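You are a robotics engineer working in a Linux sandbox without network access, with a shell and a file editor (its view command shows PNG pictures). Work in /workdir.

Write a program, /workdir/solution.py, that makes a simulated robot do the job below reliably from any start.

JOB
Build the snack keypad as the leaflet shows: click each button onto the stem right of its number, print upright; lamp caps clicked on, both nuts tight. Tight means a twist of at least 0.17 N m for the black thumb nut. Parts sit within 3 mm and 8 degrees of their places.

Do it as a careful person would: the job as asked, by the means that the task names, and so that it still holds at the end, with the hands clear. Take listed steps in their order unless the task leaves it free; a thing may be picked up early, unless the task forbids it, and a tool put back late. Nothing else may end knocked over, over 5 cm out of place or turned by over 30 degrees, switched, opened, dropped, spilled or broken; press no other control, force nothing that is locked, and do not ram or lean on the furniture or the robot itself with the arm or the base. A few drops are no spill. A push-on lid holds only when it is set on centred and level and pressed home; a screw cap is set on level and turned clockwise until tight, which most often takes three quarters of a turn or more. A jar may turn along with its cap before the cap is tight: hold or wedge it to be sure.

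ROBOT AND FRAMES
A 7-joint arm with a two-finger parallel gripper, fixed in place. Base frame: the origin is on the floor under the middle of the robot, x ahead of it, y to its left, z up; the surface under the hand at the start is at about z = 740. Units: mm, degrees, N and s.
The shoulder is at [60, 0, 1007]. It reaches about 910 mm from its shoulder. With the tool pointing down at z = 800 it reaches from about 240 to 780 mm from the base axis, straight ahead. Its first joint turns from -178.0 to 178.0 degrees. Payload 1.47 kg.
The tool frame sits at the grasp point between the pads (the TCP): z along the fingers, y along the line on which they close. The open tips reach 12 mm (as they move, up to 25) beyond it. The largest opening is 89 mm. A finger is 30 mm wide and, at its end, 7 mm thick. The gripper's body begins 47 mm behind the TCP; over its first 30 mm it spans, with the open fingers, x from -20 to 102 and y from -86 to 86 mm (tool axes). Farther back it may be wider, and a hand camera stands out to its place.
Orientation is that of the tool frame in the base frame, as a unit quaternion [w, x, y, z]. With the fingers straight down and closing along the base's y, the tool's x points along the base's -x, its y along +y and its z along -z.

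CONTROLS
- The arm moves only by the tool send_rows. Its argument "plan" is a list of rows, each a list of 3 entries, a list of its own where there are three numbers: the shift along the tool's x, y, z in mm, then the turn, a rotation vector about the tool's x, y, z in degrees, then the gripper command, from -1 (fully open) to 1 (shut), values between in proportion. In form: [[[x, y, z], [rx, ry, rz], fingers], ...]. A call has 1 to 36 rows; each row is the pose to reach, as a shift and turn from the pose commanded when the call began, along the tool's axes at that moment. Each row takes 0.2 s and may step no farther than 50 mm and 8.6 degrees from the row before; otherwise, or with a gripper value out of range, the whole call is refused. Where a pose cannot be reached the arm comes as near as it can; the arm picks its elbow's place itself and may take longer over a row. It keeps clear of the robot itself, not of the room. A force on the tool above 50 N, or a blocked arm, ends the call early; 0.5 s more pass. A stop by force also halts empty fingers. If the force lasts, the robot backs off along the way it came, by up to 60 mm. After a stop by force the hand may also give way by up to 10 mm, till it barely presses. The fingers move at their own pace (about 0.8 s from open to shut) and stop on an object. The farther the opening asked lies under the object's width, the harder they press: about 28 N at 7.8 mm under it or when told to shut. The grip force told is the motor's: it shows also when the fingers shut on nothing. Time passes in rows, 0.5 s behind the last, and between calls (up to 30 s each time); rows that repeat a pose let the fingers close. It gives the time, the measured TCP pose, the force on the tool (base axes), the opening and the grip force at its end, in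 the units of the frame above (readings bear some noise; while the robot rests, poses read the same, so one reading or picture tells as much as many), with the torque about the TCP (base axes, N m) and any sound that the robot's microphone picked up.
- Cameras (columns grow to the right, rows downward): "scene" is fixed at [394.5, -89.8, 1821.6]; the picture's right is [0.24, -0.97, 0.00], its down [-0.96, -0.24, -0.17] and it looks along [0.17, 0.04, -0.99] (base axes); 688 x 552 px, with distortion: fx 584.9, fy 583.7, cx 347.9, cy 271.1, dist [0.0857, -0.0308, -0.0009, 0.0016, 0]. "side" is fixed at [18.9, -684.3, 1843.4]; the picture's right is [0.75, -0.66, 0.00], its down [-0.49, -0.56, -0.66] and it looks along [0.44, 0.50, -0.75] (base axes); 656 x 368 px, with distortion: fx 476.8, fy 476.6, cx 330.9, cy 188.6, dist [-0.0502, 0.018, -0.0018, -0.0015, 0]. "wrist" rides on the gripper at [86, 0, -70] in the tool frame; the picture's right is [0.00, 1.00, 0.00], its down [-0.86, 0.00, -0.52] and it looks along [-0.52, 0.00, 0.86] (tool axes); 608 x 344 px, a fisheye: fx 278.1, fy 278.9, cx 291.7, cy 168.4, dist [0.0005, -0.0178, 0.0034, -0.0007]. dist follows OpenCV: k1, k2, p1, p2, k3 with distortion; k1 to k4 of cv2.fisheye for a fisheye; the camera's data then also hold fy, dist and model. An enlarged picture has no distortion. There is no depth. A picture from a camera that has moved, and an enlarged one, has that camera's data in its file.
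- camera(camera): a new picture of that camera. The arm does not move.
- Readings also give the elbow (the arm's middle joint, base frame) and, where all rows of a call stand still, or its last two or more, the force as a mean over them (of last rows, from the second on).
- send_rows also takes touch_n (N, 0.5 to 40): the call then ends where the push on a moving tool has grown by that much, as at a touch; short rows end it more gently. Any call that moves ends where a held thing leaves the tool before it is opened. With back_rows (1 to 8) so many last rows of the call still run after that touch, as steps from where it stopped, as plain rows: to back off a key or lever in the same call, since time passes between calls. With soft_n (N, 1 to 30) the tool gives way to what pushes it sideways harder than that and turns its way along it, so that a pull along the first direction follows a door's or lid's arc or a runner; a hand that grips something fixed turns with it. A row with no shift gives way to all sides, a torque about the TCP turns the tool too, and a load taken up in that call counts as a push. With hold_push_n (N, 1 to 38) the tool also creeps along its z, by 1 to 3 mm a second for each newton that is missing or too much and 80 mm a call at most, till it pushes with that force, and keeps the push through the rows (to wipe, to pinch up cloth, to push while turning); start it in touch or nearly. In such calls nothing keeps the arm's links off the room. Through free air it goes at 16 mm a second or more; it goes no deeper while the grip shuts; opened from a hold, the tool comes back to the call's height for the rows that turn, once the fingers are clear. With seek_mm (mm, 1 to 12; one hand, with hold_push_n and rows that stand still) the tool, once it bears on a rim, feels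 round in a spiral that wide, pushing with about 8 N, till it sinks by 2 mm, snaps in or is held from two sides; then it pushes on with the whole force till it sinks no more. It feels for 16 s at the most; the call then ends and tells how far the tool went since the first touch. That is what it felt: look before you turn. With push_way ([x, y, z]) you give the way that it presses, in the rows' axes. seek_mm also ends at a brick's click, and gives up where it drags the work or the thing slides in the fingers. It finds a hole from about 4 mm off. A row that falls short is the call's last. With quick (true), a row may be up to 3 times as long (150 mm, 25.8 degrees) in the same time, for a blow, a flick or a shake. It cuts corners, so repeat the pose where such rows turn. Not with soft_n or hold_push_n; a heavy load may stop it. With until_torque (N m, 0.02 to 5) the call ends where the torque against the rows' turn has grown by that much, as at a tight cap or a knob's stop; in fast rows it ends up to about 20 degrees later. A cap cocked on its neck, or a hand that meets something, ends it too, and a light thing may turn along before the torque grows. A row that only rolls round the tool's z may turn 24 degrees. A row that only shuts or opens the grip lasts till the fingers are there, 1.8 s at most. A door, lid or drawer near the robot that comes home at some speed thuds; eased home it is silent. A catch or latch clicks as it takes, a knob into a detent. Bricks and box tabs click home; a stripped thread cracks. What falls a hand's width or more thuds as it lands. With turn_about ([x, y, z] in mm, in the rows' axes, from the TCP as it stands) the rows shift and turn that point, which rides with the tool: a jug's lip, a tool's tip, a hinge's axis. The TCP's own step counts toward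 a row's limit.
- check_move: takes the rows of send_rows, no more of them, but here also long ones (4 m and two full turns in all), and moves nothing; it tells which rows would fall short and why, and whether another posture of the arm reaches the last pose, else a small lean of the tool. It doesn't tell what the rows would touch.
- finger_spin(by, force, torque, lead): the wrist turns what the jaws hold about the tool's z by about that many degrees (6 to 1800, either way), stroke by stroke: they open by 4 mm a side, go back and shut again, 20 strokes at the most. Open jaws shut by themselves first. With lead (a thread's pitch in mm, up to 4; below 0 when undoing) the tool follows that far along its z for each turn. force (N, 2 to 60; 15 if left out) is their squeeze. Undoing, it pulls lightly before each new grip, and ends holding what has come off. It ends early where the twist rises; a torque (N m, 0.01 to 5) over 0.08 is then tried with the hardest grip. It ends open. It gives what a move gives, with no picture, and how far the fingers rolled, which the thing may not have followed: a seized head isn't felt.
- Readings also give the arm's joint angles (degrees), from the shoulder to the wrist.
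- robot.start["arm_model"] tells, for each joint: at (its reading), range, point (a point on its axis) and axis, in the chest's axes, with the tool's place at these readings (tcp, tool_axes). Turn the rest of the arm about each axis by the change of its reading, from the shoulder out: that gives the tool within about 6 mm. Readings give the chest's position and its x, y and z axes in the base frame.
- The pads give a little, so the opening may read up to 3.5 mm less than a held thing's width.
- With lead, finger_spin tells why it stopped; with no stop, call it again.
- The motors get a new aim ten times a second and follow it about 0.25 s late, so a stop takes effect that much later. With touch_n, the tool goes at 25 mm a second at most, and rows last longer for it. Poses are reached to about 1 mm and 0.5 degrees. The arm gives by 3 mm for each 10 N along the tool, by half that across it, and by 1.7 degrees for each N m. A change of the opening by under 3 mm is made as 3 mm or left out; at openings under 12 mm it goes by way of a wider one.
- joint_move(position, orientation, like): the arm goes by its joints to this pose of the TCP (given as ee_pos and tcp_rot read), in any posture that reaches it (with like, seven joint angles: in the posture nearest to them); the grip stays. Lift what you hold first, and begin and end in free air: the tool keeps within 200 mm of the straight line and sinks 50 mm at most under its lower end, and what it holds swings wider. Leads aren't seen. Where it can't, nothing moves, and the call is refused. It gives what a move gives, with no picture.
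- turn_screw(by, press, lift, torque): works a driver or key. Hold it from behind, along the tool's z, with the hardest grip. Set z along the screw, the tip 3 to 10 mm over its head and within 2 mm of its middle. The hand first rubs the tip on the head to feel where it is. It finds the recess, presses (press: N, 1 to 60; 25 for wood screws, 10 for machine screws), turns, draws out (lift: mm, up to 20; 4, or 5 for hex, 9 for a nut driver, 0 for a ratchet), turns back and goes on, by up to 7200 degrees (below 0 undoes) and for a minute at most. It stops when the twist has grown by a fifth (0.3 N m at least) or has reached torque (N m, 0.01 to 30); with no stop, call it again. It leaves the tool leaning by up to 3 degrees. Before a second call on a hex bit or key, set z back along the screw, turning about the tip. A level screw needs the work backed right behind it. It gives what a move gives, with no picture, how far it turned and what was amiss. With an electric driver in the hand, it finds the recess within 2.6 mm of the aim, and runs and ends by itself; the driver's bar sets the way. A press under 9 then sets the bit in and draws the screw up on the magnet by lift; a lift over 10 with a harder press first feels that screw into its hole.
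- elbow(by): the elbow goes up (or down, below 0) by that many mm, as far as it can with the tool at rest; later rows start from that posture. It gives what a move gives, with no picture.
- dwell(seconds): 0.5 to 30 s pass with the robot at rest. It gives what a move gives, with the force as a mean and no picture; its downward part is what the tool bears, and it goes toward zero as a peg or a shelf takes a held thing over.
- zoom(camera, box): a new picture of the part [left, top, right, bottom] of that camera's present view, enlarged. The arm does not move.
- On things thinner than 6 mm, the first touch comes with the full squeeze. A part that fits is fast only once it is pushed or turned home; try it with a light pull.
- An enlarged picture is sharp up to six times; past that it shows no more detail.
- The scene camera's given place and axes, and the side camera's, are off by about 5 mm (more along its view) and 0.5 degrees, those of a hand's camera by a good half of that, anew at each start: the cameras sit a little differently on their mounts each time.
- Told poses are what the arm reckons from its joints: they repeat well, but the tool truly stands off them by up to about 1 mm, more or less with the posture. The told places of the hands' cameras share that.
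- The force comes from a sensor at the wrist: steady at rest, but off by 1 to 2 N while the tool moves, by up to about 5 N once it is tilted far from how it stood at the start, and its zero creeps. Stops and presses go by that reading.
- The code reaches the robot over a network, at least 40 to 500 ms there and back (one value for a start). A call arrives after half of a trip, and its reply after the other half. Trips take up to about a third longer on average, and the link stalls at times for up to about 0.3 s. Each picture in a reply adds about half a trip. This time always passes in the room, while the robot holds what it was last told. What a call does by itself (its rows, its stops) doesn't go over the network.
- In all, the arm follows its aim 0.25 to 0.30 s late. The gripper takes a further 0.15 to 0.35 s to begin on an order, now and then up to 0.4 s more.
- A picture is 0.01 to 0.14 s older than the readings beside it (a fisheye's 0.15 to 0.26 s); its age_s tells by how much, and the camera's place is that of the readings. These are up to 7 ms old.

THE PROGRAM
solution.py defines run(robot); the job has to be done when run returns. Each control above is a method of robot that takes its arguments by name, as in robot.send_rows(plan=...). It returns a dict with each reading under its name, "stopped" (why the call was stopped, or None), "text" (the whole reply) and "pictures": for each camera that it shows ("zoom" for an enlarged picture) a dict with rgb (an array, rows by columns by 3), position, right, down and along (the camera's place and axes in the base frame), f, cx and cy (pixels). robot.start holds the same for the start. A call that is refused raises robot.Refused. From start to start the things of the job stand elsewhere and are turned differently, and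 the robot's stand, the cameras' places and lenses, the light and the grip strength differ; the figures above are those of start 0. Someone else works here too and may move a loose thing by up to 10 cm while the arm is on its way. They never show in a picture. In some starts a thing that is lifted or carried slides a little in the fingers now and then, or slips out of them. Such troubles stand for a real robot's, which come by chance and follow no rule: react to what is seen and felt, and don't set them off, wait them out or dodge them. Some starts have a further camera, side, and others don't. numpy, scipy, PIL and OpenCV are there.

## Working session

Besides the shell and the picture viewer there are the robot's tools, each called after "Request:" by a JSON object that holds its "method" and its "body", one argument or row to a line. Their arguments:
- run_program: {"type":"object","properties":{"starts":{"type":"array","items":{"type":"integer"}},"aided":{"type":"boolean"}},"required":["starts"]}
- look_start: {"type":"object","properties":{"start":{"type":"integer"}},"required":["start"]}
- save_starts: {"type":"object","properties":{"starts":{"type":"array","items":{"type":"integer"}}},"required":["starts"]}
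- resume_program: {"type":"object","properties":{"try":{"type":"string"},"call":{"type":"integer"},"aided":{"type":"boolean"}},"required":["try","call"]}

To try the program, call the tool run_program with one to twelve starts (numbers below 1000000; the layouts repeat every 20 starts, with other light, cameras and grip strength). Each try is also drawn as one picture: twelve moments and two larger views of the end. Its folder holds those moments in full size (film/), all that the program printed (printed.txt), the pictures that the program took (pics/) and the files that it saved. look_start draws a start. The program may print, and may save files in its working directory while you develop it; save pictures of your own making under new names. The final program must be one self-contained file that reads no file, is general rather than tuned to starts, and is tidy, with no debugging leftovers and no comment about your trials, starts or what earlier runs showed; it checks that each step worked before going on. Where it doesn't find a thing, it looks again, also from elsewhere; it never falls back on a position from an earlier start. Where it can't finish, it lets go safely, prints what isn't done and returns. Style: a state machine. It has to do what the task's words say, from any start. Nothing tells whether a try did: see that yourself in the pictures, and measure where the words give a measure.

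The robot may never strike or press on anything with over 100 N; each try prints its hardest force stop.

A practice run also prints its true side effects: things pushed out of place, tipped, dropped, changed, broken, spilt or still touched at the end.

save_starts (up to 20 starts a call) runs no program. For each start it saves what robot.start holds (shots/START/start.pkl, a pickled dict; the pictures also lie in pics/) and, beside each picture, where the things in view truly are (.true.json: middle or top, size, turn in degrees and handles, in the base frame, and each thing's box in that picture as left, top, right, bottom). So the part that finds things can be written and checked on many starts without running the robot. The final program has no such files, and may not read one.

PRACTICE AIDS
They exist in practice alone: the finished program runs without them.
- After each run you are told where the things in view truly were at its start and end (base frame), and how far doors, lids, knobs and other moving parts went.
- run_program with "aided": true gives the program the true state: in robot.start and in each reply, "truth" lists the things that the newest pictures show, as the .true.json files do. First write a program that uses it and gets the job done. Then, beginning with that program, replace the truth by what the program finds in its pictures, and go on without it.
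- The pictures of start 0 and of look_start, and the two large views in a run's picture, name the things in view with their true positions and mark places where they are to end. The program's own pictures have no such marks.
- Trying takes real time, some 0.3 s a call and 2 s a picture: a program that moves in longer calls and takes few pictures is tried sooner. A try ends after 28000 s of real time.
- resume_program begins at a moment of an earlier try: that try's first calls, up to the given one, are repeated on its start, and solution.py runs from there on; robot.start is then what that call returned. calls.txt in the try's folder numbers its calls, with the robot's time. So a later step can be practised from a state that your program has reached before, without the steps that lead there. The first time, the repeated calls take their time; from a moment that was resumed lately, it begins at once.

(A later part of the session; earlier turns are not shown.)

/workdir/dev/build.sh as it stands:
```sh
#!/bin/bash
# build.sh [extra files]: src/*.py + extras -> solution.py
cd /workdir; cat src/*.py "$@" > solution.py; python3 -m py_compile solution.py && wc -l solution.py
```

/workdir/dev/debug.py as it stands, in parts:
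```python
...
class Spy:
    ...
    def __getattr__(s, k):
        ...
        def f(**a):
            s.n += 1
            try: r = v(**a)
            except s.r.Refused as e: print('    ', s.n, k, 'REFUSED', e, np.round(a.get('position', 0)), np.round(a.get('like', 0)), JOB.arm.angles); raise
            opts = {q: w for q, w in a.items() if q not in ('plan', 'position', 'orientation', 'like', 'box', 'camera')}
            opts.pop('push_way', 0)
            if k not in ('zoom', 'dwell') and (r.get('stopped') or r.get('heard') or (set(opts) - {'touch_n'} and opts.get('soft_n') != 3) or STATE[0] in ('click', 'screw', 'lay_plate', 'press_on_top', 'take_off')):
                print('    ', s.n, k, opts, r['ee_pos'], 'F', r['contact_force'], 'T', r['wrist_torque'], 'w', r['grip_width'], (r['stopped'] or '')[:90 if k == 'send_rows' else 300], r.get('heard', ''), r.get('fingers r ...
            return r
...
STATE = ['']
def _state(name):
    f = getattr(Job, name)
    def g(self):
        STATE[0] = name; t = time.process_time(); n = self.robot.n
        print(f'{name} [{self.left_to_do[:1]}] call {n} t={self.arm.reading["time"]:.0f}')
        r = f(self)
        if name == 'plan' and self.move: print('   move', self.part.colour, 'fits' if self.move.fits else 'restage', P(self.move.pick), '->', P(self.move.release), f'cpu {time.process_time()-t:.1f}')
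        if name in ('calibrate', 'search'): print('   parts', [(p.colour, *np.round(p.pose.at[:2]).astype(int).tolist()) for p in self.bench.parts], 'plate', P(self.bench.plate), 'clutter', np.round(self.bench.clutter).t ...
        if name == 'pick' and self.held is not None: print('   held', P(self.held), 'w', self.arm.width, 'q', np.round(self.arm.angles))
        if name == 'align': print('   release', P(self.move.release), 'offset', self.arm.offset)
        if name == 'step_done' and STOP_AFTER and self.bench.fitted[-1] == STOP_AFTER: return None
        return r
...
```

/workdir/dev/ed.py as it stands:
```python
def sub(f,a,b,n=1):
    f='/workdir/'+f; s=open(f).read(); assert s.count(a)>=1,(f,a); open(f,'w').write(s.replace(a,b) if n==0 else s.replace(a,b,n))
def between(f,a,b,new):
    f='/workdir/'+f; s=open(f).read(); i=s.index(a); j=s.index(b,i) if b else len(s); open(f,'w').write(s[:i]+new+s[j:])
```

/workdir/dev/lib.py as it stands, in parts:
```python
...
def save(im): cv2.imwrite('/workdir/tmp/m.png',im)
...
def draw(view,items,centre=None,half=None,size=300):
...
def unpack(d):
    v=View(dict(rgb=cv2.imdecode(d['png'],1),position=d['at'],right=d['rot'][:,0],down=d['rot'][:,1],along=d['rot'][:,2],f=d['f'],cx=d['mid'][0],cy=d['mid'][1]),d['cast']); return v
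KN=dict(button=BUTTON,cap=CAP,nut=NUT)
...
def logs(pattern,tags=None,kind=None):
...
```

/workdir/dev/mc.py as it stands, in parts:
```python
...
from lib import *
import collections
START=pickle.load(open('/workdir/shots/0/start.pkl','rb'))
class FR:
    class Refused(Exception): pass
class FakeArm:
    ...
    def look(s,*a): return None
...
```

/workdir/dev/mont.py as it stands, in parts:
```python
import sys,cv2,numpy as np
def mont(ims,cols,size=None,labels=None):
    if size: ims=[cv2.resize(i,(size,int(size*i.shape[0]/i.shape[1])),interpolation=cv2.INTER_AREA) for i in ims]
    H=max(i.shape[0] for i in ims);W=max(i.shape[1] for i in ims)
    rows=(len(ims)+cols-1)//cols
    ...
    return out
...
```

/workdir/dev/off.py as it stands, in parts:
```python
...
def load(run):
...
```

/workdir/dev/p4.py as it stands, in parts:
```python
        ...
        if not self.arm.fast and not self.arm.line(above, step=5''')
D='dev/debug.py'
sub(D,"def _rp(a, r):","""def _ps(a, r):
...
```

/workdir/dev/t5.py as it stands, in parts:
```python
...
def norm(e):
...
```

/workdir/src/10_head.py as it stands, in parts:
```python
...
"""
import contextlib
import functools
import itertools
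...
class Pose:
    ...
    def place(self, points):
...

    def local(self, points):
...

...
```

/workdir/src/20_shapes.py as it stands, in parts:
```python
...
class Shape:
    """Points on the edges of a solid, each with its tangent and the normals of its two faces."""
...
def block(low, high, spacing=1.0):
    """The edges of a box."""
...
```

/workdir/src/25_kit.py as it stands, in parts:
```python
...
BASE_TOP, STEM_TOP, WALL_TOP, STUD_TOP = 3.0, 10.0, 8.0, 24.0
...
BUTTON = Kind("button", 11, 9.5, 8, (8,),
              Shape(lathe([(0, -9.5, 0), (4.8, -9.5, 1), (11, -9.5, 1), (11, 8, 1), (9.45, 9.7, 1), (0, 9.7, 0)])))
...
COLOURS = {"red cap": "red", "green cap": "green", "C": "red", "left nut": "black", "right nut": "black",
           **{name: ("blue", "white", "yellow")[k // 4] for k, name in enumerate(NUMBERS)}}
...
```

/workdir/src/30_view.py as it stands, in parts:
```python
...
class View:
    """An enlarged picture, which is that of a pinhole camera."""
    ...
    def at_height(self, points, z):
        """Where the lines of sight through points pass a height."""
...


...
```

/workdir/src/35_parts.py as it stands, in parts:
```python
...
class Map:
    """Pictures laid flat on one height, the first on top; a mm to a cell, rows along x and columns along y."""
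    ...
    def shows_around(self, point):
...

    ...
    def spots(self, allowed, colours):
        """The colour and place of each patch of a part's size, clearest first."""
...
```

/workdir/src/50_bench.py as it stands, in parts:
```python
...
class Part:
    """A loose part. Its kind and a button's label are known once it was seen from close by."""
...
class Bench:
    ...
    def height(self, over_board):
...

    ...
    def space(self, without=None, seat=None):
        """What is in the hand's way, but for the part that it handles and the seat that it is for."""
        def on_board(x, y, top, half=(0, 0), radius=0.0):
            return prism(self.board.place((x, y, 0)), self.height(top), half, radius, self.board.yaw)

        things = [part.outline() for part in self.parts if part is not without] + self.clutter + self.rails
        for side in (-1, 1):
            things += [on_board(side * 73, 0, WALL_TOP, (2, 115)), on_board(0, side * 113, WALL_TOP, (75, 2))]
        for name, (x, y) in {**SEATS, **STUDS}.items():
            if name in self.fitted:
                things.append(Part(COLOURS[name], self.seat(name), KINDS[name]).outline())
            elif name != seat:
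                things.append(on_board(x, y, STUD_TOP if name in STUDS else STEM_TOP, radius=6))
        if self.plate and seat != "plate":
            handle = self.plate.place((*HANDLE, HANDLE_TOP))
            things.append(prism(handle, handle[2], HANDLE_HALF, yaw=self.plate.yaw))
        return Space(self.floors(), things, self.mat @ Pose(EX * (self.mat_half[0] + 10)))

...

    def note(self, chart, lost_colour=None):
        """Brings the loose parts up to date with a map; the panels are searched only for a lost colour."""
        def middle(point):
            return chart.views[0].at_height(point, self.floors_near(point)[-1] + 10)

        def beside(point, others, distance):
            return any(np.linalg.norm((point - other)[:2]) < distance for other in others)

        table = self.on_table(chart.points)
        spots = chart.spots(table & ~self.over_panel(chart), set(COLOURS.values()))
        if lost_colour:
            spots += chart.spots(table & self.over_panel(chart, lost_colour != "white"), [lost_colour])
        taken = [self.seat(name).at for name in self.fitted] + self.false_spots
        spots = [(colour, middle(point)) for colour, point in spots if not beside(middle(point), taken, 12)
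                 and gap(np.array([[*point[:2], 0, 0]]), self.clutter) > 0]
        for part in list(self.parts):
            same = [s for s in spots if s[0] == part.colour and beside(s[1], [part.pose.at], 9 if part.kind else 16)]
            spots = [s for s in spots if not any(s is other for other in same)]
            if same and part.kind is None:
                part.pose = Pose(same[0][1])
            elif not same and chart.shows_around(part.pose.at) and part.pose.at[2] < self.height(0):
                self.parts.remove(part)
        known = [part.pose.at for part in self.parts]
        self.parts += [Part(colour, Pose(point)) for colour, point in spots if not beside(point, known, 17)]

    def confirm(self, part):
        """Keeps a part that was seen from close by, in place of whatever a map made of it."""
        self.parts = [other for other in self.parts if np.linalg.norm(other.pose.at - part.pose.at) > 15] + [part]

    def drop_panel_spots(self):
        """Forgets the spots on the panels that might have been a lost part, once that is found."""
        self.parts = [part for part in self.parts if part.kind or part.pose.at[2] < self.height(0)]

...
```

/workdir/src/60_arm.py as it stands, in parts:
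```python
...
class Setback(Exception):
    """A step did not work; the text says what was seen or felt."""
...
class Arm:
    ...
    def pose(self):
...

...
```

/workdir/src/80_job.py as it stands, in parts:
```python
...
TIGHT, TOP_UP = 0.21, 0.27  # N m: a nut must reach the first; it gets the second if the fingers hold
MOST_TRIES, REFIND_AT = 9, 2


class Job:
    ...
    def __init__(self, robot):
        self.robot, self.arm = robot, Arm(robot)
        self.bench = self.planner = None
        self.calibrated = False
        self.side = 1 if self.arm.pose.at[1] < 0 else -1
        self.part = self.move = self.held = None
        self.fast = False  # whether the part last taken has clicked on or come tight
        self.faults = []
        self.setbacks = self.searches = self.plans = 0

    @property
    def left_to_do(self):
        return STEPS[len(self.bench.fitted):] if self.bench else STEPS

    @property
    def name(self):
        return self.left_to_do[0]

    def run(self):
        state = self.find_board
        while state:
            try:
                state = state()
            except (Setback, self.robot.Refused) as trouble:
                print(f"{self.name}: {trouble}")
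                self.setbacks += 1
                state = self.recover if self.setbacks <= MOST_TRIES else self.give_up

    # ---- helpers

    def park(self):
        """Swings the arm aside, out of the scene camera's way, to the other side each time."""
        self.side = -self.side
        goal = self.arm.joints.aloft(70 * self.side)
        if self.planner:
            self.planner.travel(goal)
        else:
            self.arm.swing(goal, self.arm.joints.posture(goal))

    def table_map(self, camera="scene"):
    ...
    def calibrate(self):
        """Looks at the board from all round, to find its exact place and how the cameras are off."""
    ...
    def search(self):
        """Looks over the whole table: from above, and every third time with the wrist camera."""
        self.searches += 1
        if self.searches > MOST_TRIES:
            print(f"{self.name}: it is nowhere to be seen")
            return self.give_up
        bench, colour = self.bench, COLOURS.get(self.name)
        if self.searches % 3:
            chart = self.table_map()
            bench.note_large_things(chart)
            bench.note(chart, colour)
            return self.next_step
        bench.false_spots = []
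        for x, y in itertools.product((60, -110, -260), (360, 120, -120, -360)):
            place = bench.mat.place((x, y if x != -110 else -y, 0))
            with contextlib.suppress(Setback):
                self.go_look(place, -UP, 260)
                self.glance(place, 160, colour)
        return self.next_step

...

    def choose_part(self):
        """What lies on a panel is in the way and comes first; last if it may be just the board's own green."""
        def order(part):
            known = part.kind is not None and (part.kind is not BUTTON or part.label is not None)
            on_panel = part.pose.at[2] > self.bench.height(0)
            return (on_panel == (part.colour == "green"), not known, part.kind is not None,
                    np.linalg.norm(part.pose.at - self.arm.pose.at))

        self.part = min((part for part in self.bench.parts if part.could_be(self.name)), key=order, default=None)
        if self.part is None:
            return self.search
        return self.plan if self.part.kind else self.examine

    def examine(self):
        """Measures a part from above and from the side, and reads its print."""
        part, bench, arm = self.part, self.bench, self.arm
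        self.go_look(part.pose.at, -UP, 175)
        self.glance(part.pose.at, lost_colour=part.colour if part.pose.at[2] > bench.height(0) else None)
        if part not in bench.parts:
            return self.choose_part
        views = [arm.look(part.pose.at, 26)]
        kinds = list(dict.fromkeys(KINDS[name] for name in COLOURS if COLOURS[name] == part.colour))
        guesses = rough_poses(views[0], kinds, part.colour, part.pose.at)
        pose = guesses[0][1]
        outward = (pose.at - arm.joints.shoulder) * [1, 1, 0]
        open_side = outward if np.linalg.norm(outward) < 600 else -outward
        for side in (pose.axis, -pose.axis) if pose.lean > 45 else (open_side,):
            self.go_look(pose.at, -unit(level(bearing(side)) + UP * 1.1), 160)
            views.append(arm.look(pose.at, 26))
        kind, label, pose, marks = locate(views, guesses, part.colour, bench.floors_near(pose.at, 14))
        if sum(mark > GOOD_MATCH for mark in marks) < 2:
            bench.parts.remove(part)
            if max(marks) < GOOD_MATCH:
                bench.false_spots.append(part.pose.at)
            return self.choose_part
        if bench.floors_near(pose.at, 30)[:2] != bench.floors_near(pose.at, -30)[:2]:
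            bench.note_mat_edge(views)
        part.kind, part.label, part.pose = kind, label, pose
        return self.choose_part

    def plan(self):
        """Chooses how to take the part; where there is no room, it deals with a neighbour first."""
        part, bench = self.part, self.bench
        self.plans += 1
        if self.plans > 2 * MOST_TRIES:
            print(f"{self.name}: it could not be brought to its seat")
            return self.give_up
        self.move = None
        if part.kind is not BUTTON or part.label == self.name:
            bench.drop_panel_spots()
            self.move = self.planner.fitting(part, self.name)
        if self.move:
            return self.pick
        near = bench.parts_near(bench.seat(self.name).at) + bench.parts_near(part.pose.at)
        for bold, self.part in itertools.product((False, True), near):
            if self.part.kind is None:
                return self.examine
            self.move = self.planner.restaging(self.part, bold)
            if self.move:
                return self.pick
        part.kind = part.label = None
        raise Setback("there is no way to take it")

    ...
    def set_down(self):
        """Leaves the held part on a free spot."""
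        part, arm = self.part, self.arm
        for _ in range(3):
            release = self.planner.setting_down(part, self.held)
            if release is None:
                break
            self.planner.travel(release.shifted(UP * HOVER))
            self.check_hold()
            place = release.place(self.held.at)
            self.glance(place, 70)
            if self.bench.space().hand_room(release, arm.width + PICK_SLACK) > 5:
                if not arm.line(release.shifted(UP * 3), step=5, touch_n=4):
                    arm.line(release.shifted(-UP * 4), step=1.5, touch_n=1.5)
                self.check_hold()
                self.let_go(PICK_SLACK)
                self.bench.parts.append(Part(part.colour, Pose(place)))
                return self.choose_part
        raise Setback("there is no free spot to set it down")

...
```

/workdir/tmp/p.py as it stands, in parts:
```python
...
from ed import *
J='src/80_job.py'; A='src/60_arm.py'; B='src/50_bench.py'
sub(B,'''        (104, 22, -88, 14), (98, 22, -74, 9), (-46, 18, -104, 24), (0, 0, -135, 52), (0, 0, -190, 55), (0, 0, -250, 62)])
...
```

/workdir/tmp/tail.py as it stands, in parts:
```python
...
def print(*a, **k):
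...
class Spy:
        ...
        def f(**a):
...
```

```bash
cd /workdir && sed -n 228,292p runs/032_start314/calls.txt | grep zoom | tr '\n' ';' | cut -c1-600; echo; ls runs/032_start314/pics | grep png | sort -n | awk -F_ '$1>=228 && $1<=300' | tr '\n' ' '; python3 - <<'E'
import cv2,glob,numpy as np,re
fs=sorted(glob.glob('/workdir/runs/032_start314/pics/*_zoom.png'),key=lambda f:int(re.findall(r'/(\d+)_zoom',f)[0]))
fs=[f for f in fs if 228<=int(re.findall(r'/(\d+)_zoom',f)[0])<=330]
sel=fs[:3]+fs[-9:]
ims=[cv2.putText(cv2.resize(cv2.imread(f),(330,330)),f.split('/')[-1],(5,20),0,0.6,(0,0,255),2) for f in sel]
cv2.imwrite('/workdir/tmp/m.png',np.vstack([np.hstack(ims[i:i+4]) for i in range(0,12,4)]))
E
```

```text
230 385.7 s zoom;233 388.8 s zoom;236 391.9 s zoom;239 395.4 s zoom;240 395.9 s zoom;243 399.4 s zoom;246 403.4 s zoom;249 408.9 s zoom;252 412.8 s zoom;255 416.5 s zoom;256 416.9 s zoom;259 420.7 s zoom;262 425.0 s zoom;265 428.2 s zoom;268 431.5 s zoom;271 434.7 s zoom;274 438.7 s zoom;277 442.6 s zoom;280 446.6 s zoom;283 450.6 s zoom;286 454.6 s zoom;289 458.6 s zoom;292 462.5 s zoom;

233_zoom.png 244_zoom.png 247_zoom.png 248_zoom.png 251_zoom.png 254_zoom.png 255_zoom.png 259_zoom.png 262_zoom.png 263_zoom.png 266_zoom.png 270_zoom.png 273_zoom.png 276_zoom.png 279_zoom.png 280_zoom.png 283_zoom.png 286_zoom.png 290_zoom.png 293_zoom.png 296_zoom.png 297_zoom.png 300_zoom.png 
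```

View /workdir/tmp/m.png

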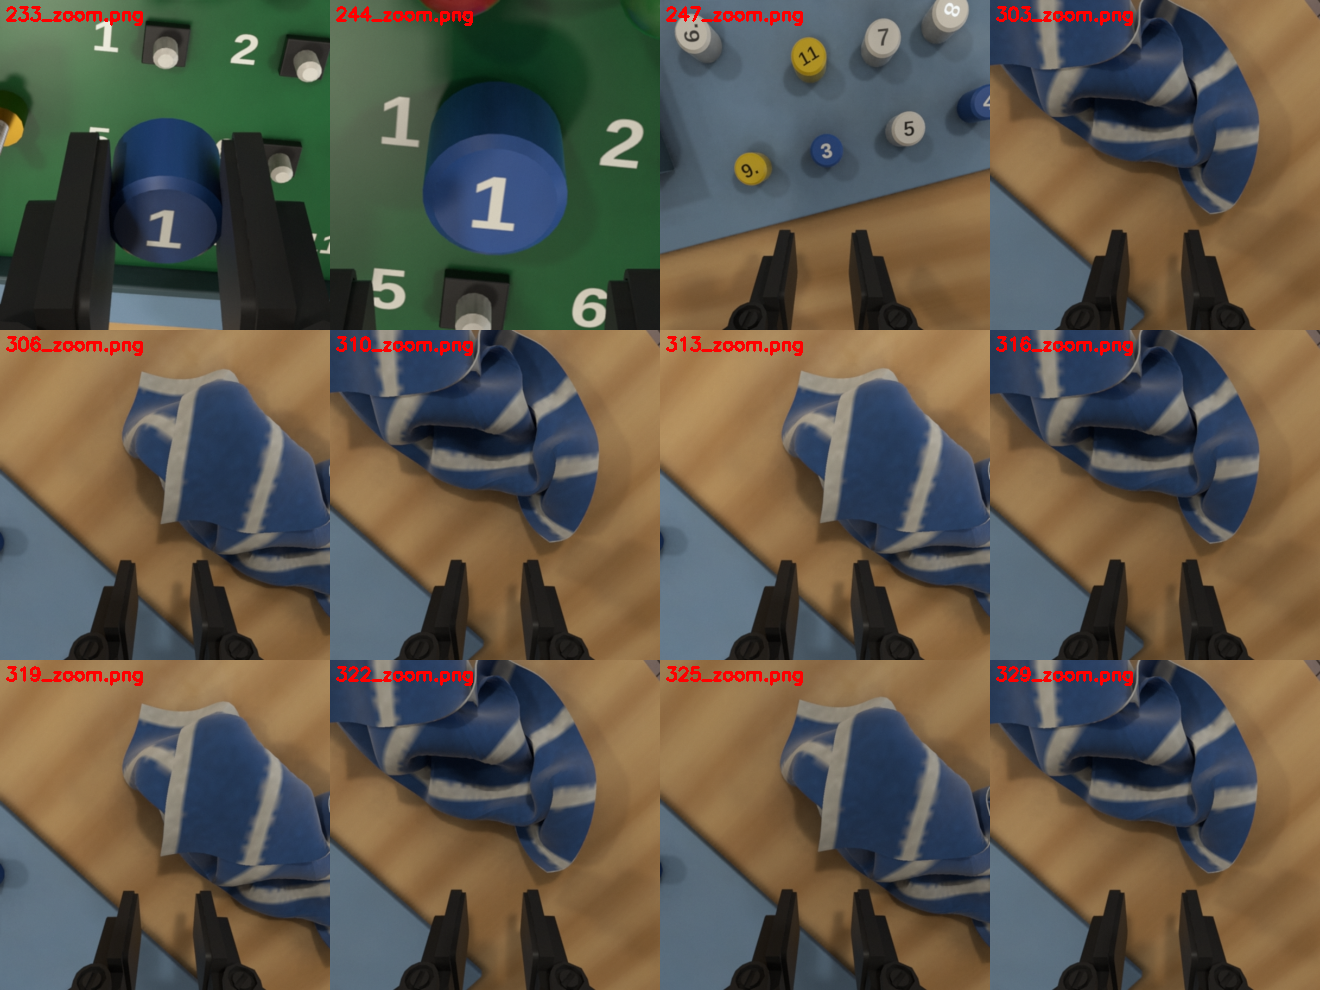

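```bash
cd /workdir && grep -m2 "parts \[" runs/032_start314/dbg.txt | tail -1 | cut -c1-900; grep -m1 calib\  runs/032_start314/dbg.txt; for r in runs/032_start3*; do echo -n "$(basename $r) "; grep "parts \[(" $r/dbg.txt | head -1 | sed 's/.*clutter//' | cut -c1-110; done; for r in runs/03[02]_start*; do [ $r = runs/032_start314 ] || awk '/^step_done/{if(n>m)m=n; if(e>me)me=e; n=0;e=0} /^[a-z_]+ \[/{n++} /^examine/{e++} END{printf "%d/%d ", m, me}' $r/dbg.txt; done
```

```text
   parts [('yellow', 739, -92), ('yellow', 579, -198), ('yellow', 522, -142), ('yellow', 631, -250), ('red', 502, 230), ('green', 443, 214), ('red', 494, 309), ('blue', 625, -191), ('blue', 660, -303), ('black', 670, -127), ('blue', 517, -193), ('white', 582, -288), ('white', 578, -245), ('white', 521, -250), ('white', 611, -133), ('blue', 582, -492), ('blue', 519, -298), ('black', 476, 359), ('black', 697, -486), ('black', 619, -490), ('black', 561, -495), ('white', 720, -488), ('blue', 647, -482)] plate [654.2 314.2 765.4] lean0.0 yaw0 ax63 clutter [[682.0, 579.0, 810.0, 45.0, 46.0, 5.0, -1.0], [769.0, 597.0, 810.0, 26.0, 37.0, 5.0, -0.0]] {'wrist': array([0.03, 0.01]), 'scene': array([ 0.05, -0.02])}
   calib [ 0.29 -1.36 -2.03] [ 0.08 -0.05 -0.1 ] [609.   30.1 772.4] lean0.0 yaw0 ax6 0.14
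032_start312  [[709.0, 529.0, 810.0, 85.0, 90.0, 5.0, -2.0], [617.0, -620.0, 810.0, 47.0, 103.0, 5.0, -1.0], [506.0, 497.0,
032_start313  [[718.0, 615.0, 810.0, 62.0, 124.0, 5.0, -2.0], [668.0, -532.0, 810.0, 55.0, 114.0, 5.0, -1.0]] {'wrist': arr
032_start314  [[682.0, 579.0, 810.0, 45.0, 46.0, 5.0, -1.0], [769.0, 597.0, 810.0, 26.0, 37.0, 5.0, -0.0]] {'wrist': array(
032_start315  [[640.0, -519.0, 811.0, 51.0, 92.0, 5.0, 1.0], [706.0, 575.0, 811.0, 26.0, 94.0, 5.0, -2.0]] {'wrist': array(
032_start316  [[667.0, -582.0, 810.0, 59.0, 106.0, 5.0, 2.0], [758.0, 568.0, 810.0, 74.0, 89.0, 5.0, -2.0]] {'wrist': array
032_start317  [[689.0, 490.0, 811.0, 96.0, 162.0, 5.0, -2.0]] {'wrist': array([-0.02,  0.01]), 'scene': array([0.01, 0.  ])
032_start318  [[624.0, -527.0, 810.0, 56.0, 113.0, 5.0, -1.0], [744.0, 588.0, 810.0, 44.0, 52.0, 5.0, -2.0], [533.0, 578.0,
032_start319  [[665.0, -518.0, 810.0, 55.0, 104.0, 5.0, 1.0], [575.0, 588.0, 810.0, 38.0, 49.0, 5.0, -2.0], [757.0, 570.0, 
032_start333  [[672.0, -515.0, 810.0, 42.0, 115.0, 5.0, -2.0], [618.0, 598.0, 810.0, 36.0, 92.0, 5.0, -2.0], [801.0, 603.0,
032_start335  [[645.0, -500.0, 810.0, 33.0, 93.0, 5.0, 1.0]] {'wrist': array([-0.04,  0.  ]), 'scene': array([0.02, 0.  ])}
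032_start337  [[676.0, -677.0, 811.0, 53.0, 114.0, 5.0, -1.0], [755.0, 451.0, 811.0, 51.0, 92.0, 5.0, -2.0]] {'wrist': arra
032_start339  [[674.0, -529.0, 810.0, 57.0, 114.0, 5.0, -1.0], [585.0, 573.0, 810.0, 21.0, 60.0, 5.0, -2.0]] {'wrist': arra
17/5 14/5 16/4 33/5 19/5 14/5 48/39 17/5 18/6 17/5 18/5 25/14 16/5 13/4 14/3 18/5 13/4 13/4 22/6 13/5 14/4 13/4 29/7 
```

```bash
cd /workdir && awk '/green cap.\]\] call/{f=1} f' runs/032_start339/dbg.txt | sed -n '2,62p' | grep -v "^   fit note" | cut -c1-170
```

```text
   locate green cap None [558.9  89.9 755.6] lean90.0 yaw160 ax169 [0.8  0.82 0.5 ]
plan [['green cap']] call 122 t=235
   move green restage [548.1  92.  776.5] lean172.0 yaw169 ax-11 -> [468.   86.6 769.3] lean118.0 yaw-60 ax-60 cpu 0.6
pick [['green cap']] call 122 t=235
   seen [ 1.24  0.22 -0.  ] m 0.83
     129 send_rows {'touch_n': 4} [550.3, 90.7, 779.5] F [-0.2, 0.0, 0.6] T [-0.01, -0.01, 0.0] w 23.7 stopped in row 11: the force on the tool changed by as much as was 
!! green cap: the fingers met something on the way down
recover [['green cap']] call 129 t=252
examine [['green cap']] call 131 t=256
examine [['green cap']] call 134 t=262
   locate green cap None [555.  121.7 755.6] lean90.0 yaw81 ax171 [0.81 0.78 0.62]
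plan [['green cap']] call 144 t=279
   move green restage [553.5 111.8 778.4] lean180.0 yaw81 ax0 -> [466.2  90.6 770.4] lean180.0 yaw13 ax0 cpu 0.7
pick [['green cap']] call 144 t=279
   seen [ 0.4   0.13 -0.  ] m 0.74
     151 send_rows {'touch_n': 4} [553.8, 111.0, 794.2] F [-0.1, 0.2, 0.2] T [-0.04, 0.03, 0.0] w 29.5 stopped in row 8: the force on the tool changed by as much as was a
!! green cap: the fingers met something on the way down
recover [['green cap']] call 151 t=293
refind_board [['green cap']] call 153 t=298
   fit refind_board mat [ 0.12 -0.13  0.  ] [ 0.    0.   -0.06] score 0.88 None
examine [['green cap']] call 162 t=311
   locate green cap None [554.8 121.9 755.6] lean90.0 yaw81 ax171 [0.81 0.6 ]
plan [['green cap']] call 169 t=322
   move green restage [553.2 111.  776.4] lean180.0 yaw-99 ax0 -> [486.7  95.2 768.4] lean180.0 yaw13 ax0 cpu 0.7
pick [['green cap']] call 169 t=322
   seen [ 0.29  1.   -0.  ] m 0.84
     176 send_rows {'touch_n': 4} [554.1, 112.4, 778.7] F [-0.1, 0.3, 0.0] T [-0.05, 0.0, -0.01] w 28.4 stopped in row 11: the force on the tool changed by as much as was
!! green cap: the fingers met something on the way down
recover [['green cap']] call 176 t=337
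examine [['green cap']] call 178 t=342
   locate green cap None [554.7 121.9 755.6] lean90.0 yaw81 ax171 [0.81 0.79 0.66]
plan [['green cap']] call 189 t=361
   move green restage [553.1 111.  776.4] lean180.0 yaw-99 ax0 -> [486.7  95.2 768.4] lean180.0 yaw13 ax0 cpu 0.7
pick [['green cap']] call 189 t=361
   seen [ 0.24  0.98 -0.  ] m 0.85
   held [-10.8   0.   20.2] lean90.2 yaw-179 ax90 w 19.6 q [ 15.  18.  -3. 120.   1.  42. 111.]
set_down [['green cap']] call 198 t=382
     204 send_rows {'touch_n': 1.5} [487.0, 94.7, 767.0] F [-0.1, 0.2, 0.4] T [-0.05, 0.0, 0.0] w 19.6 stopped in row 5: the force on the tool changed by as much as was a
examine [['green cap']] call 206 t=399
   locate green cap None [476.5  92.8 747.6] lean90.0 yaw12 ax-78 [0.82 0.8  0.92]
plan [['green cap']] call 216 t=414
   move green restage [478.8  82.1 768.5] lean172.0 yaw-78 ax102 -> [473.9  77.  769.3] lean118.0 yaw83 ax83 cpu 0.7
pick [['green cap']] call 216 t=414
   seen [-0.11  0.47 -0.  ] m 0.80
   held [-7.5  0.  21.4] lean98.2 yaw-88 ax0 w 14.8 q [  6.   7.   2. 137.  13.  37.  76.]
set_down [['green cap']] call 224 t=434
     226 joint_move REFUSED it found no way there; nothing moved [474.  77. 844.] [ -27.   16.   11.  135.   66.   68. -148.] [  5.9   3.4   2.  135.5  12.2  42.3  76.9]
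     235 send_rows {'touch_n': 1.5} [473.8, 75.9, 767.4] F [-0.9, -0.6, -0.5] T [0.1, -0.08, -0.12] w 14.8 stopped in row 4: the force on the tool changed by as much as w
examine [['green cap']] call 237 t=467
   locate green cap None [475.6  86.3 749.8] lean0.0 yaw-2 ax45 [0.79 0.79]
plan [['green cap']] call 245 t=478
   move green fits [475.6  86.3 772.9] lean180.0 yaw10 ax-135 -> [714.3  66.7 807.6] lean180.0 yaw60 ax44 cpu 0.6
pick [['green cap']] call 245 t=478
   seen [-0.64  0.16 -0.  ] m 0.75
   held [-0.2  0.  23.2] lean179.6 yaw12 ax-141 w 14.8 q [ 10.   6.   2. 137.   0.  37.   1.]
align [['green cap']] call 253 t=495
   hold OK [1.22 0.5  0.  ] tip 1.0 m 0.60 dyaw -0.0
   post [-0.23  0.7   0.  ] m 0.73
   release [713.1  67.2 807.7] lean179.6 yaw60 ax-159 offset [-0.36  0.77  0.49]
click [['green cap']] call 256 t=499
     257 send_rows {'touch_n': 4} [713.2, 66.2, 823.4] F [0.0, 0.6, -0.1] T [-0.09, 0.0, 0.01] w 14.8   
```

```bash
cd /workdir && grep "touch_n': 4" runs/032_start339/dbg.txt | grep -c stopped; grep "parts \[(" runs/032_start339/dbg.txt | head -1 | cut -c1-560; cd dev && python3 - <<'E'
from lib import *
L=[e for e in logs('032_start339',('pick','locate')) if e['step']=='green cap'][:8]
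fs=sorted(glob.glob('/workdir/runs/032_start339/pics/*_zoom.json'),key=lambda f:int(f.split('/')[-1].split('_')[0]))
ims=[]
for e in L:
    if e['tag']!='pick': continue
    at=e['views'][0].camera.at
    best=min(range(len(fs)),key=lambda i:np.linalg.norm(np.array(json.load(open(fs[i]))['position'])-at)+i*1e-6)
    ims.append(cv2.resize(cv2.imread(fs[best].replace('json','png')),(440,440)))
save(np.hstack(ims[:3]))
E
```

```text
3
   parts [('yellow', 403, -65), ('yellow', 684, -142), ('yellow', 629, -200), ('yellow', 741, -245), ('red', 552, 153), ('green', 560, 91), ('red', 416, 274), ('black', 463, 368), ('white', 569, -252), ('black', 792, -49), ('white', 629, -301), ('white', 661, -256), ('white', 628, -132), ('blue', 676, -192), ('blue', 567, -193), ('blue', 726, -346), ('blue', 530, -335)] plate [705.8 318.5 765.1] lean0.0 yaw0 ax-119 clutter [[674.0, -529.0, 810.0, 57.0, 114.0, 5.0, -1.0], [585.0, 573.0, 810.0, 21.0, 60.0, 5.0, -2.0]] {'wrist': array([ 0.06, -0.01]), 'scen
```

View /workdir/tmp/m.png

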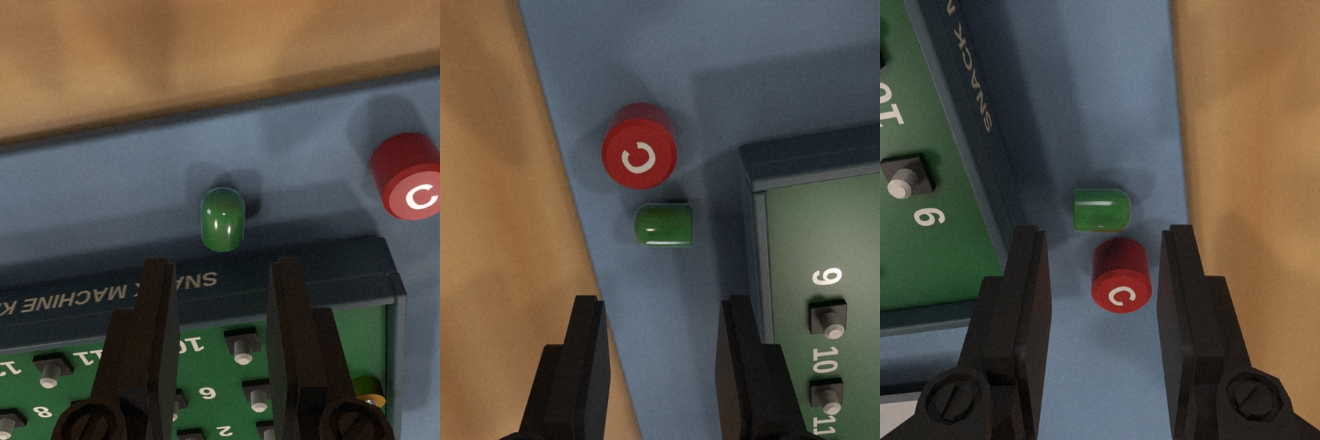

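```bash
cd /workdir/dev && python3 - <<'E'
from lib import *
e=logs('032_start339',('calib',))[0]
b=e['pose']
import pickle
me=Pose(np.zeros(3))
box=Shape(block((-75,-115,-24),(75,115,8),spacing=2))
vs=e['views']
me,b,_=calibrate(vs,e['guess'])
ims=[]
for k,c in ((3,(-75,100,0)),(0,(-75,100,0)),(5,(-75,-100,0))):
    v=vs[k]; v.camera=v.camera@me
    ims.append(draw(v,[(box,b)],b.place(c),35,size=440))
save(np.hstack(ims))
E
python3 - <<'E'
import sys; sys.path.insert(0,'/workdir/dev')
from lib import *
for n in (303,306,310,313):
    d=json.load(open(f'/workdir/runs/032_start314/pics/{n}_zoom.json')); d['rgb']=cv2.imread(f'/workdir/runs/032_start314/pics/{n}_zoom.png')[...,::-1]
    v=View(d,(0.03,0.01)); c=v.at_height(v.camera.place([0,0,100]),758)
    m=Map([v],c,130,130)
    print(n,c,[(k,np.round(p[:2]).tolist(),m.shows_around(p)) for k,p in m.spots(True,set(COLOURS.values()))])
E
```

```text
303 [ 537.86 -485.08  758.  ] [('blue', [591.0, -573.0], True), ('blue', [516.0, -539.0], True), ('blue', [641.0, -529.0], False), ('white', [668.0, -518.0], False), ('white', [632.0, -496.0], True), ('white', [592.0, -495.0], True), ('white', [582.0, -545.0], True), ('blue', [663.0, -485.0], False), ('white', [569.0, -572.0], True)]
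306 [ 656.37 -463.01  758.  ] [('blue', [697.0, -495.0], True), ('blue', [600.0, -534.0], True), ('black', [638.0, -480.0], True)]
310 [ 536.82 -484.24  758.  ] [('blue', [591.0, -573.0], False), ('blue', [515.0, -538.0], True), ('blue', [641.0, -529.0], False), ('white', [667.0, -517.0], False), ('white', [531.0, -549.0], True), ('white', [632.0, -496.0], True), ('blue', [654.0, -485.0], False), ('white', [591.0, -495.0], True), ('white', [582.0, -545.0], True), ('white', [569.0, -572.0], True)]
313 [ 655.13 -463.22  758.  ] [('blue', [697.0, -494.0], True), ('blue', [600.0, -534.0], True), ('black', [638.0, -480.0], True)]
```

View /workdir/tmp/m.png

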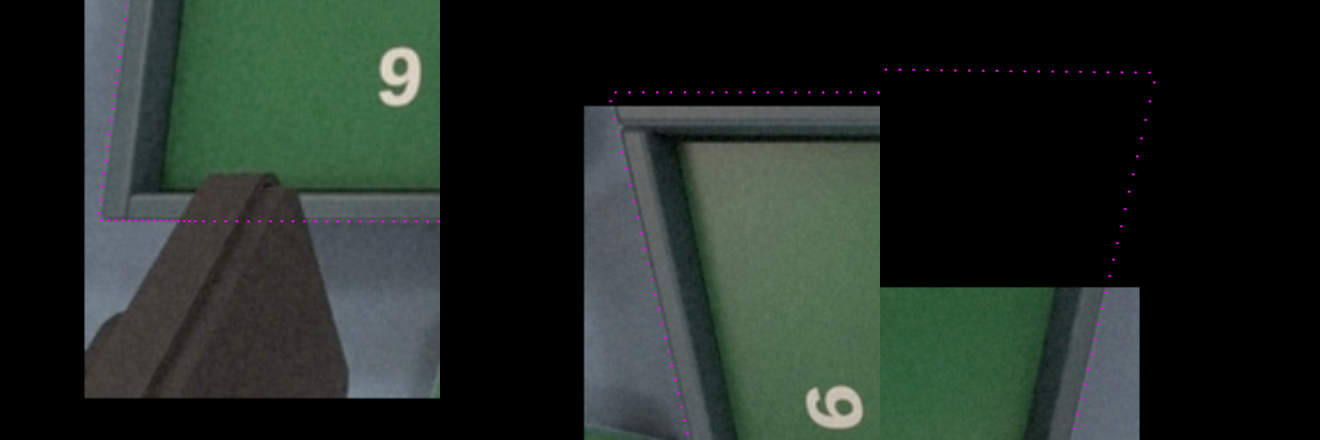

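```bash
cd /workdir && python3 - <<'E'
import sys; sys.path.insert(0,'dev')
from ed import sub, between
J='src/80_job.py'
sub('src/10_head.py','import contextlib\n','import collections\nimport contextlib\n')
sub(J,'MOST_TRIES, REFIND_AT = 9, 2\n','''REFIND_AT = 2
# How often a state may be entered for one step before the job is given up.
MOST_VISITS, USUAL_MOST_VISITS = {"recover": 9, "search": 9, "plan": 18, "lift_plate": 9}, 100
''')
sub(J,'        self.setbacks = self.searches = self.plans = 0\n\n    @property\n    def left_to_do','        self.visits = collections.Counter()\n\n    @property\n    def left_to_do')
between(J,'    @property\n    def name(self):','    # ---- helpers','''    @property
    def name(self):
        return next(iter(self.left_to_do), "the end")

    @property
    def setbacks(self):
        return self.visits["recover"]

    def run(self):
        state = self.find_board
        while state:
            self.visits[state.__name__] += 1
            if self.visits[state.__name__] > MOST_VISITS.get(state.__name__, USUAL_MOST_VISITS):
                print(f"{self.name}: too many tries to {state.__name__.replace('_', ' ')}")
                state = self.give_up
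            try:
                state = state()
            except (Setback, self.robot.Refused) as trouble:
                print(f"{self.name}: {trouble}")
                state = self.recover

''')
between(J,'        self.searches += 1\n','        bench, colour = self.bench','')
sub(J,'if self.searches % 3:','if self.visits["search"] % 3:')
between(J,'        self.plans += 1\n','        self.move = None\n','')
sub(J,'        self.setbacks = self.searches = self.plans = 0\n','        self.visits.clear()\n')
between(J,'    def choose_part(self):','        self.part = min(','''    def choose_part(self):
        """What lies on a panel is in the way and comes first, but last if it may be just the board's own green.

        A mere spot beside the mat, where other things lie, is looked at late as well.
        """
        def order(part):
            known = part.kind is not None and (part.kind is not BUTTON or part.label is not None)
            on_panel = part.pose.at[2] > self.bench.height(0)
            doubtful = part.kind is None and self.bench.beside_mat(part.pose.at)
            return (on_panel == (part.colour == "green"), doubtful, not known, part.kind is not None,
                    np.linalg.norm(part.pose.at - self.arm.pose.at))

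''')
sub(J,'''        if part not in bench.parts:
            return self.choose_part
        views = [arm.look(part.pose.at, 26)]''','''        if part not in bench.parts:
            bench.false_spots.append(part.pose.at)
            return self.look_elsewhere
        views = [arm.look(part.pose.at, 26)]''')
sub(J,'''                bench.false_spots.append(part.pose.at)
            return self.choose_part
''','''                bench.false_spots.append(part.pose.at)
            return self.look_elsewhere
''')
sub(J,'''    def plan(self):''','''    def look_elsewhere(self):
        """A place has proved empty, so things may have moved: now and then the whole table is searched anew."""
        return self.search if self.visits["look_elsewhere"] % 6 == 1 else self.choose_part

    def plan(self):''')
sub(J,'self.bench.parts.append(Part(part.colour, Pose(place)))','self.bench.confirm(Part(part.colour, Pose(place)))')
B='src/50_bench.py'
between(B,'    def confirm(self, part):','    def drop_panel_spots','''    def confirm(self, part):
        """Keeps a part that is known to be there, in place of whatever a map made of it."""
        self.parts = [other for other in self.parts if np.linalg.norm(other.pose.at - part.pose.at) > 15] + [part]
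        self.false_spots = [spot for spot in self.false_spots if np.linalg.norm(spot - part.pose.at) > 30]

''')
sub(B,'''    def note(self, chart, lost_colour=None):''','''    def beside_mat(self, point):
        return abs(self.mat.local(point)[1]) > self.mat_half[1]

    def note(self, chart, lost_colour=None):''')
sub(B,'things += [on_board(side * 73, 0, WALL_TOP, (2, 115)), on_board(0, side * 113, WALL_TOP, (75, 2))]','things += [on_board(side * 74, 0, WALL_TOP, (3, 117)), on_board(0, side * 114, WALL_TOP, (77, 3))]')
sub('dev/debug.py','''    def g(self):
        STATE[0]''','''    @functools.wraps(f)
    def g(self):
        STATE[0]''')
E
grep -n "MOST_TRIES\|searches\|self.plans\|self.setbacks *[+=]" src/*.py; awk 'length>120{print FILENAME": "FNR}' src/*.py; bash dev/build.sh dev/debug.py; cd dev; time timeout 400 python3 mc.py 0 10 | tail -12 | cut -c1-200
```

```text
1923 solution.pyTraceback (most recent call last):
  File "/workdir/dev/mc.py", line 105, in <module>
    rng=np.random.default_rng(seed); b,W=layout(seed%20,rng); s=Sim(b,W,rng); out=[]
                                                                ~~~^^^^^^^^^
  File "/workdir/dev/mc.py", line 32, in __init__
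    s.part=s.move=s.held=None; s.faults=[]; s.setbacks=s.searches=s.plans=0; s.world=world; s.rng=rng; s.maxplans=0; s.picks=0
                                            ^^^^^^^^^^
AttributeError: property 'setbacks' of 'Sim' object has no setter

real	0m0.388s
user	0m0.534s
sys	0m0.042s
```

```bash
cd /workdir && for s in 312 337; do grep -B3 -A7 "closed to" runs/032_start$s/dbg.txt | grep "seen\|locate\|move\|closed" | cut -c1-140; done; grep -B6 -A9 "slipped" runs/032_start335/dbg.txt | cut -c1-130 | grep -v "^   parts"; rm -rf runs/032_start314/pics; grep -c "^examine" runs/030_start*/dbg.txt | tr '\n' ' ' | sed 's/runs.030_start//g; s/.dbg.txt//g'
```

```text
   move blue fits [ 633.8 -404.9  781.5] lean180.0 yaw-67 ax149 -> [630.9 -50.9 808.2] lean180.0 yaw-66 ax-173 cpu 0.4
   seen [-0.13  0.19 -0.  ] m 0.94
!! 2: the fingers closed to 0.0 mm instead of 22 mm
   locate blue button 2 [ 567.2 -427.4  757.7] lean0.0 yaw10 ax-58 [1.   0.96]
   move blue fits [ 567.2 -427.4  781.5] lean180.0 yaw-86 ax122 -> [630.9 -50.9 808.2] lean180.0 yaw-96 ax-173 cpu 0.4
   move blue fits [ 399.4 -430.1  773.8] lean180.0 yaw80 ax-171 -> [ 679.8 -176.4  808.5] lean180.0 yaw-36 ax-12 cpu 0.3
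   seen [ 0.37 -0.3   0.  ] m 0.77
!! 4: the fingers closed to 0.0 mm instead of 22 mm
   locate blue button 4 [ 340.4 -380.2  750. ] lean0.0 yaw113 ax32 [0.98 0.82]
   move black restage [ 777.6 -180.3  781. ] lean156.0 yaw0 ax0 -> [ 744.2 -146.8  781. ] lean156.0 yaw-12 ax-12 cpu 0.9
pick [['left nut']] call 566 t=945
   seen [-0.26  0.09 -0.  ] m 0.66
   held [-10.   0.  22.] lean156.0 yaw-0 ax-1 w 23.5 q [-18.  48.   4.  79.   7.  30. -21.]
set_down [['left nut']] call 575 t=964
     579 send_rows {'touch_n': 4} [744.5, -147.4, 802.1] F [0.4, -0.2, -0.5] T [0.02, 0.02, 0.0] w 0.0 stopped in row 5: the held 
!! left nut: it slipped out of the fingers
recover [['left nut']] call 579 t=969
search [['left nut']] call 581 t=974
examine [['left nut']] call 587 t=977
   locate black nut None [ 752.3 -148.   756.4] lean0.0 yaw0 ax179 [0.86 0.79]
plan [['left nut']] call 594 t=991
   move black fits [ 752.3 -148.   777.1] lean180.0 yaw-60 ax-1 -> [601.4 132.2 811.6] lean180.0 yaw12 ax67 cpu 0.4
pick [['left nut']] call 594 t=991
   seen [-0.13  0.03 -0.  ] m 0.72
300:24 301:24 302:25 303:30 304:22 305:25 306:59 307:25 308:26 309:23 310:26 311:36 
```

```bash
cd /workdir/dev && sed -n '28,112p' mc.py | cut -c1-210 | grep -n "plans\|setbacks\|searches\|def \|while"
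```

```text
1:    def look(s,*a): return None
3:    def __init__(s,bench,world,rng):
5:        s.part=s.move=s.held=None; s.faults=[]; s.setbacks=s.searches=s.plans=0; s.world=world; s.rng=rng; s.maxplans=0; s.picks=0
8:    def find_board(s): s.park(); return s.next_step
9:    def refind_board(s): s.park(); s.go_look(s.bench.board.at,-UP,230); return s.next_step
10:    def glance(s,*a,**k): pass
11:    def search(s):
12:        s.searches+=1
13:        if s.searches>9: return s.give_up
18:    def true(s,p): return min(s.world,key=lambda w:np.linalg.norm(w.pose.at-p.pose.at))
19:    def examine(s):
24:    def pick(s):
26:        s.planner.travel(s.move.pick.shifted(UP*HOVER)); arm.line(s.move.pick); arm.width=width; s.picks+=1; s.maxplans=max(s.maxplans,s.plans)
29:    def pull_lightly(s): s.arm.lift(HOVER); return True
30:    def let_go(s,slack):
35:    def align(s):
37:    def find_plate(s):
44:    def lay_plate(s):
46:def layout(n,rng):
56:    def rest(name,xy,yaw,tilt):
59:    def free(xy,me=None):
66:        while True:
81:        print(seed,'picks',s.picks,'maxplans',s.maxplans,'top',round(s.arm.top),f'{time.time()-t:.0f}s',[f'{k[:110]} x{v}' for k,v in c.items() if 'built' not in k],flush=True)
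```

```bash
cd /workdir/dev && sed -i 's/s.setbacks=s.searches=s.plans=0;/s.visits=collections.Counter();/; /s.searches+=1/d; /if s.searches>9/d; s/s.maxplans,s.plans/s.maxplans,s.visits["plan"]/' mc.py && (timeout 300 python3 mc.py 0 10 > ../tmp/mc1.txt 2>&1 & timeout 300 python3 mc.py 10 20 > ../tmp/mc2.txt 2>&1; wait); cat ../tmp/mc1.txt ../tmp/mc2.txt | cut -c1-220
```

```text
0 picks 22 maxplans 2 top 957 14s []
1 picks 25 maxplans 3 top 957 21s []
2 picks 20 maxplans 2 top 957 11s []
3 picks 25 maxplans 3 top 957 19s []
4 picks 26 maxplans 3 top 957 20s []
5 picks 26 maxplans 3 top 957 18s []
6 picks 22 maxplans 2 top 957 14s []
7 picks 24 maxplans 3 top 957 16s []
8 picks 23 maxplans 3 top 957 13s []
9 picks 22 maxplans 3 top 957 13s []
10 picks 21 maxplans 3 top 957 10s []
11 picks 21 maxplans 2 top 957 13s []
12 picks 20 maxplans 2 top 957 11s []
13 picks 23 maxplans 3 top 957 15s []
14 picks 19 maxplans 2 top 957 9s []
15 picks 22 maxplans 3 top 957 11s []
16 picks 24 maxplans 3 top 957 17s []
17 picks 23 maxplans 3 top 957 17s []
18 picks 21 maxplans 2 top 957 12s []
19 picks 23 maxplans 3 top 957 15s []
```

```bash
cd /workdir/dev && python3 - <<'E'
from lib import *
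class R:
    class Refused(Exception): pass
class T(Job):
    def __init__(s): s.robot=R; s.bench=None; s.visits=collections.Counter(); s.faults=[]; s.held=None; s.n=0
    def find_board(s): return s.examine
    def examine(s): s.n+=1; return s.examine
    def let_go(s,x): pass
t=T(); t.run(); print(t.n)
class U(T):
    def examine(s): s.n+=1; raise Setback('x')
    def recover(s): return s.examine
u=U(); u.run(); print(u.n)
E
cd /workdir; python3 - <<'E'
import sys; sys.path.insert(0,'dev')
from ed import sub
sub('dev/debug.py',"            s.n += 1\n","            s.n += 1\n            if s.n > 2000: raise RuntimeError('call cap')\n")
E
bash dev/build.sh dev/debug.py; rm -rf keep/src_033; cp -r src keep/src_033
```

```text
red cap: too many tries to examine
Not done: red cap, green cap, C, 1, 2, 3, 4, 5, 6, 7, 8, 9, 10, 11, 12, plate, left nut, right nut
100
red cap: x
red cap: x
red cap: x
red cap: x
red cap: x
red cap: x
red cap: x
red cap: x
red cap: x
red cap: x
red cap: too many tries to recover
Not done: red cap, green cap, C, 1, 2, 3, 4, 5, 6, 7, 8, 9, 10, 11, 12, plate, left nut, right nut
10
1924 solution.py
```

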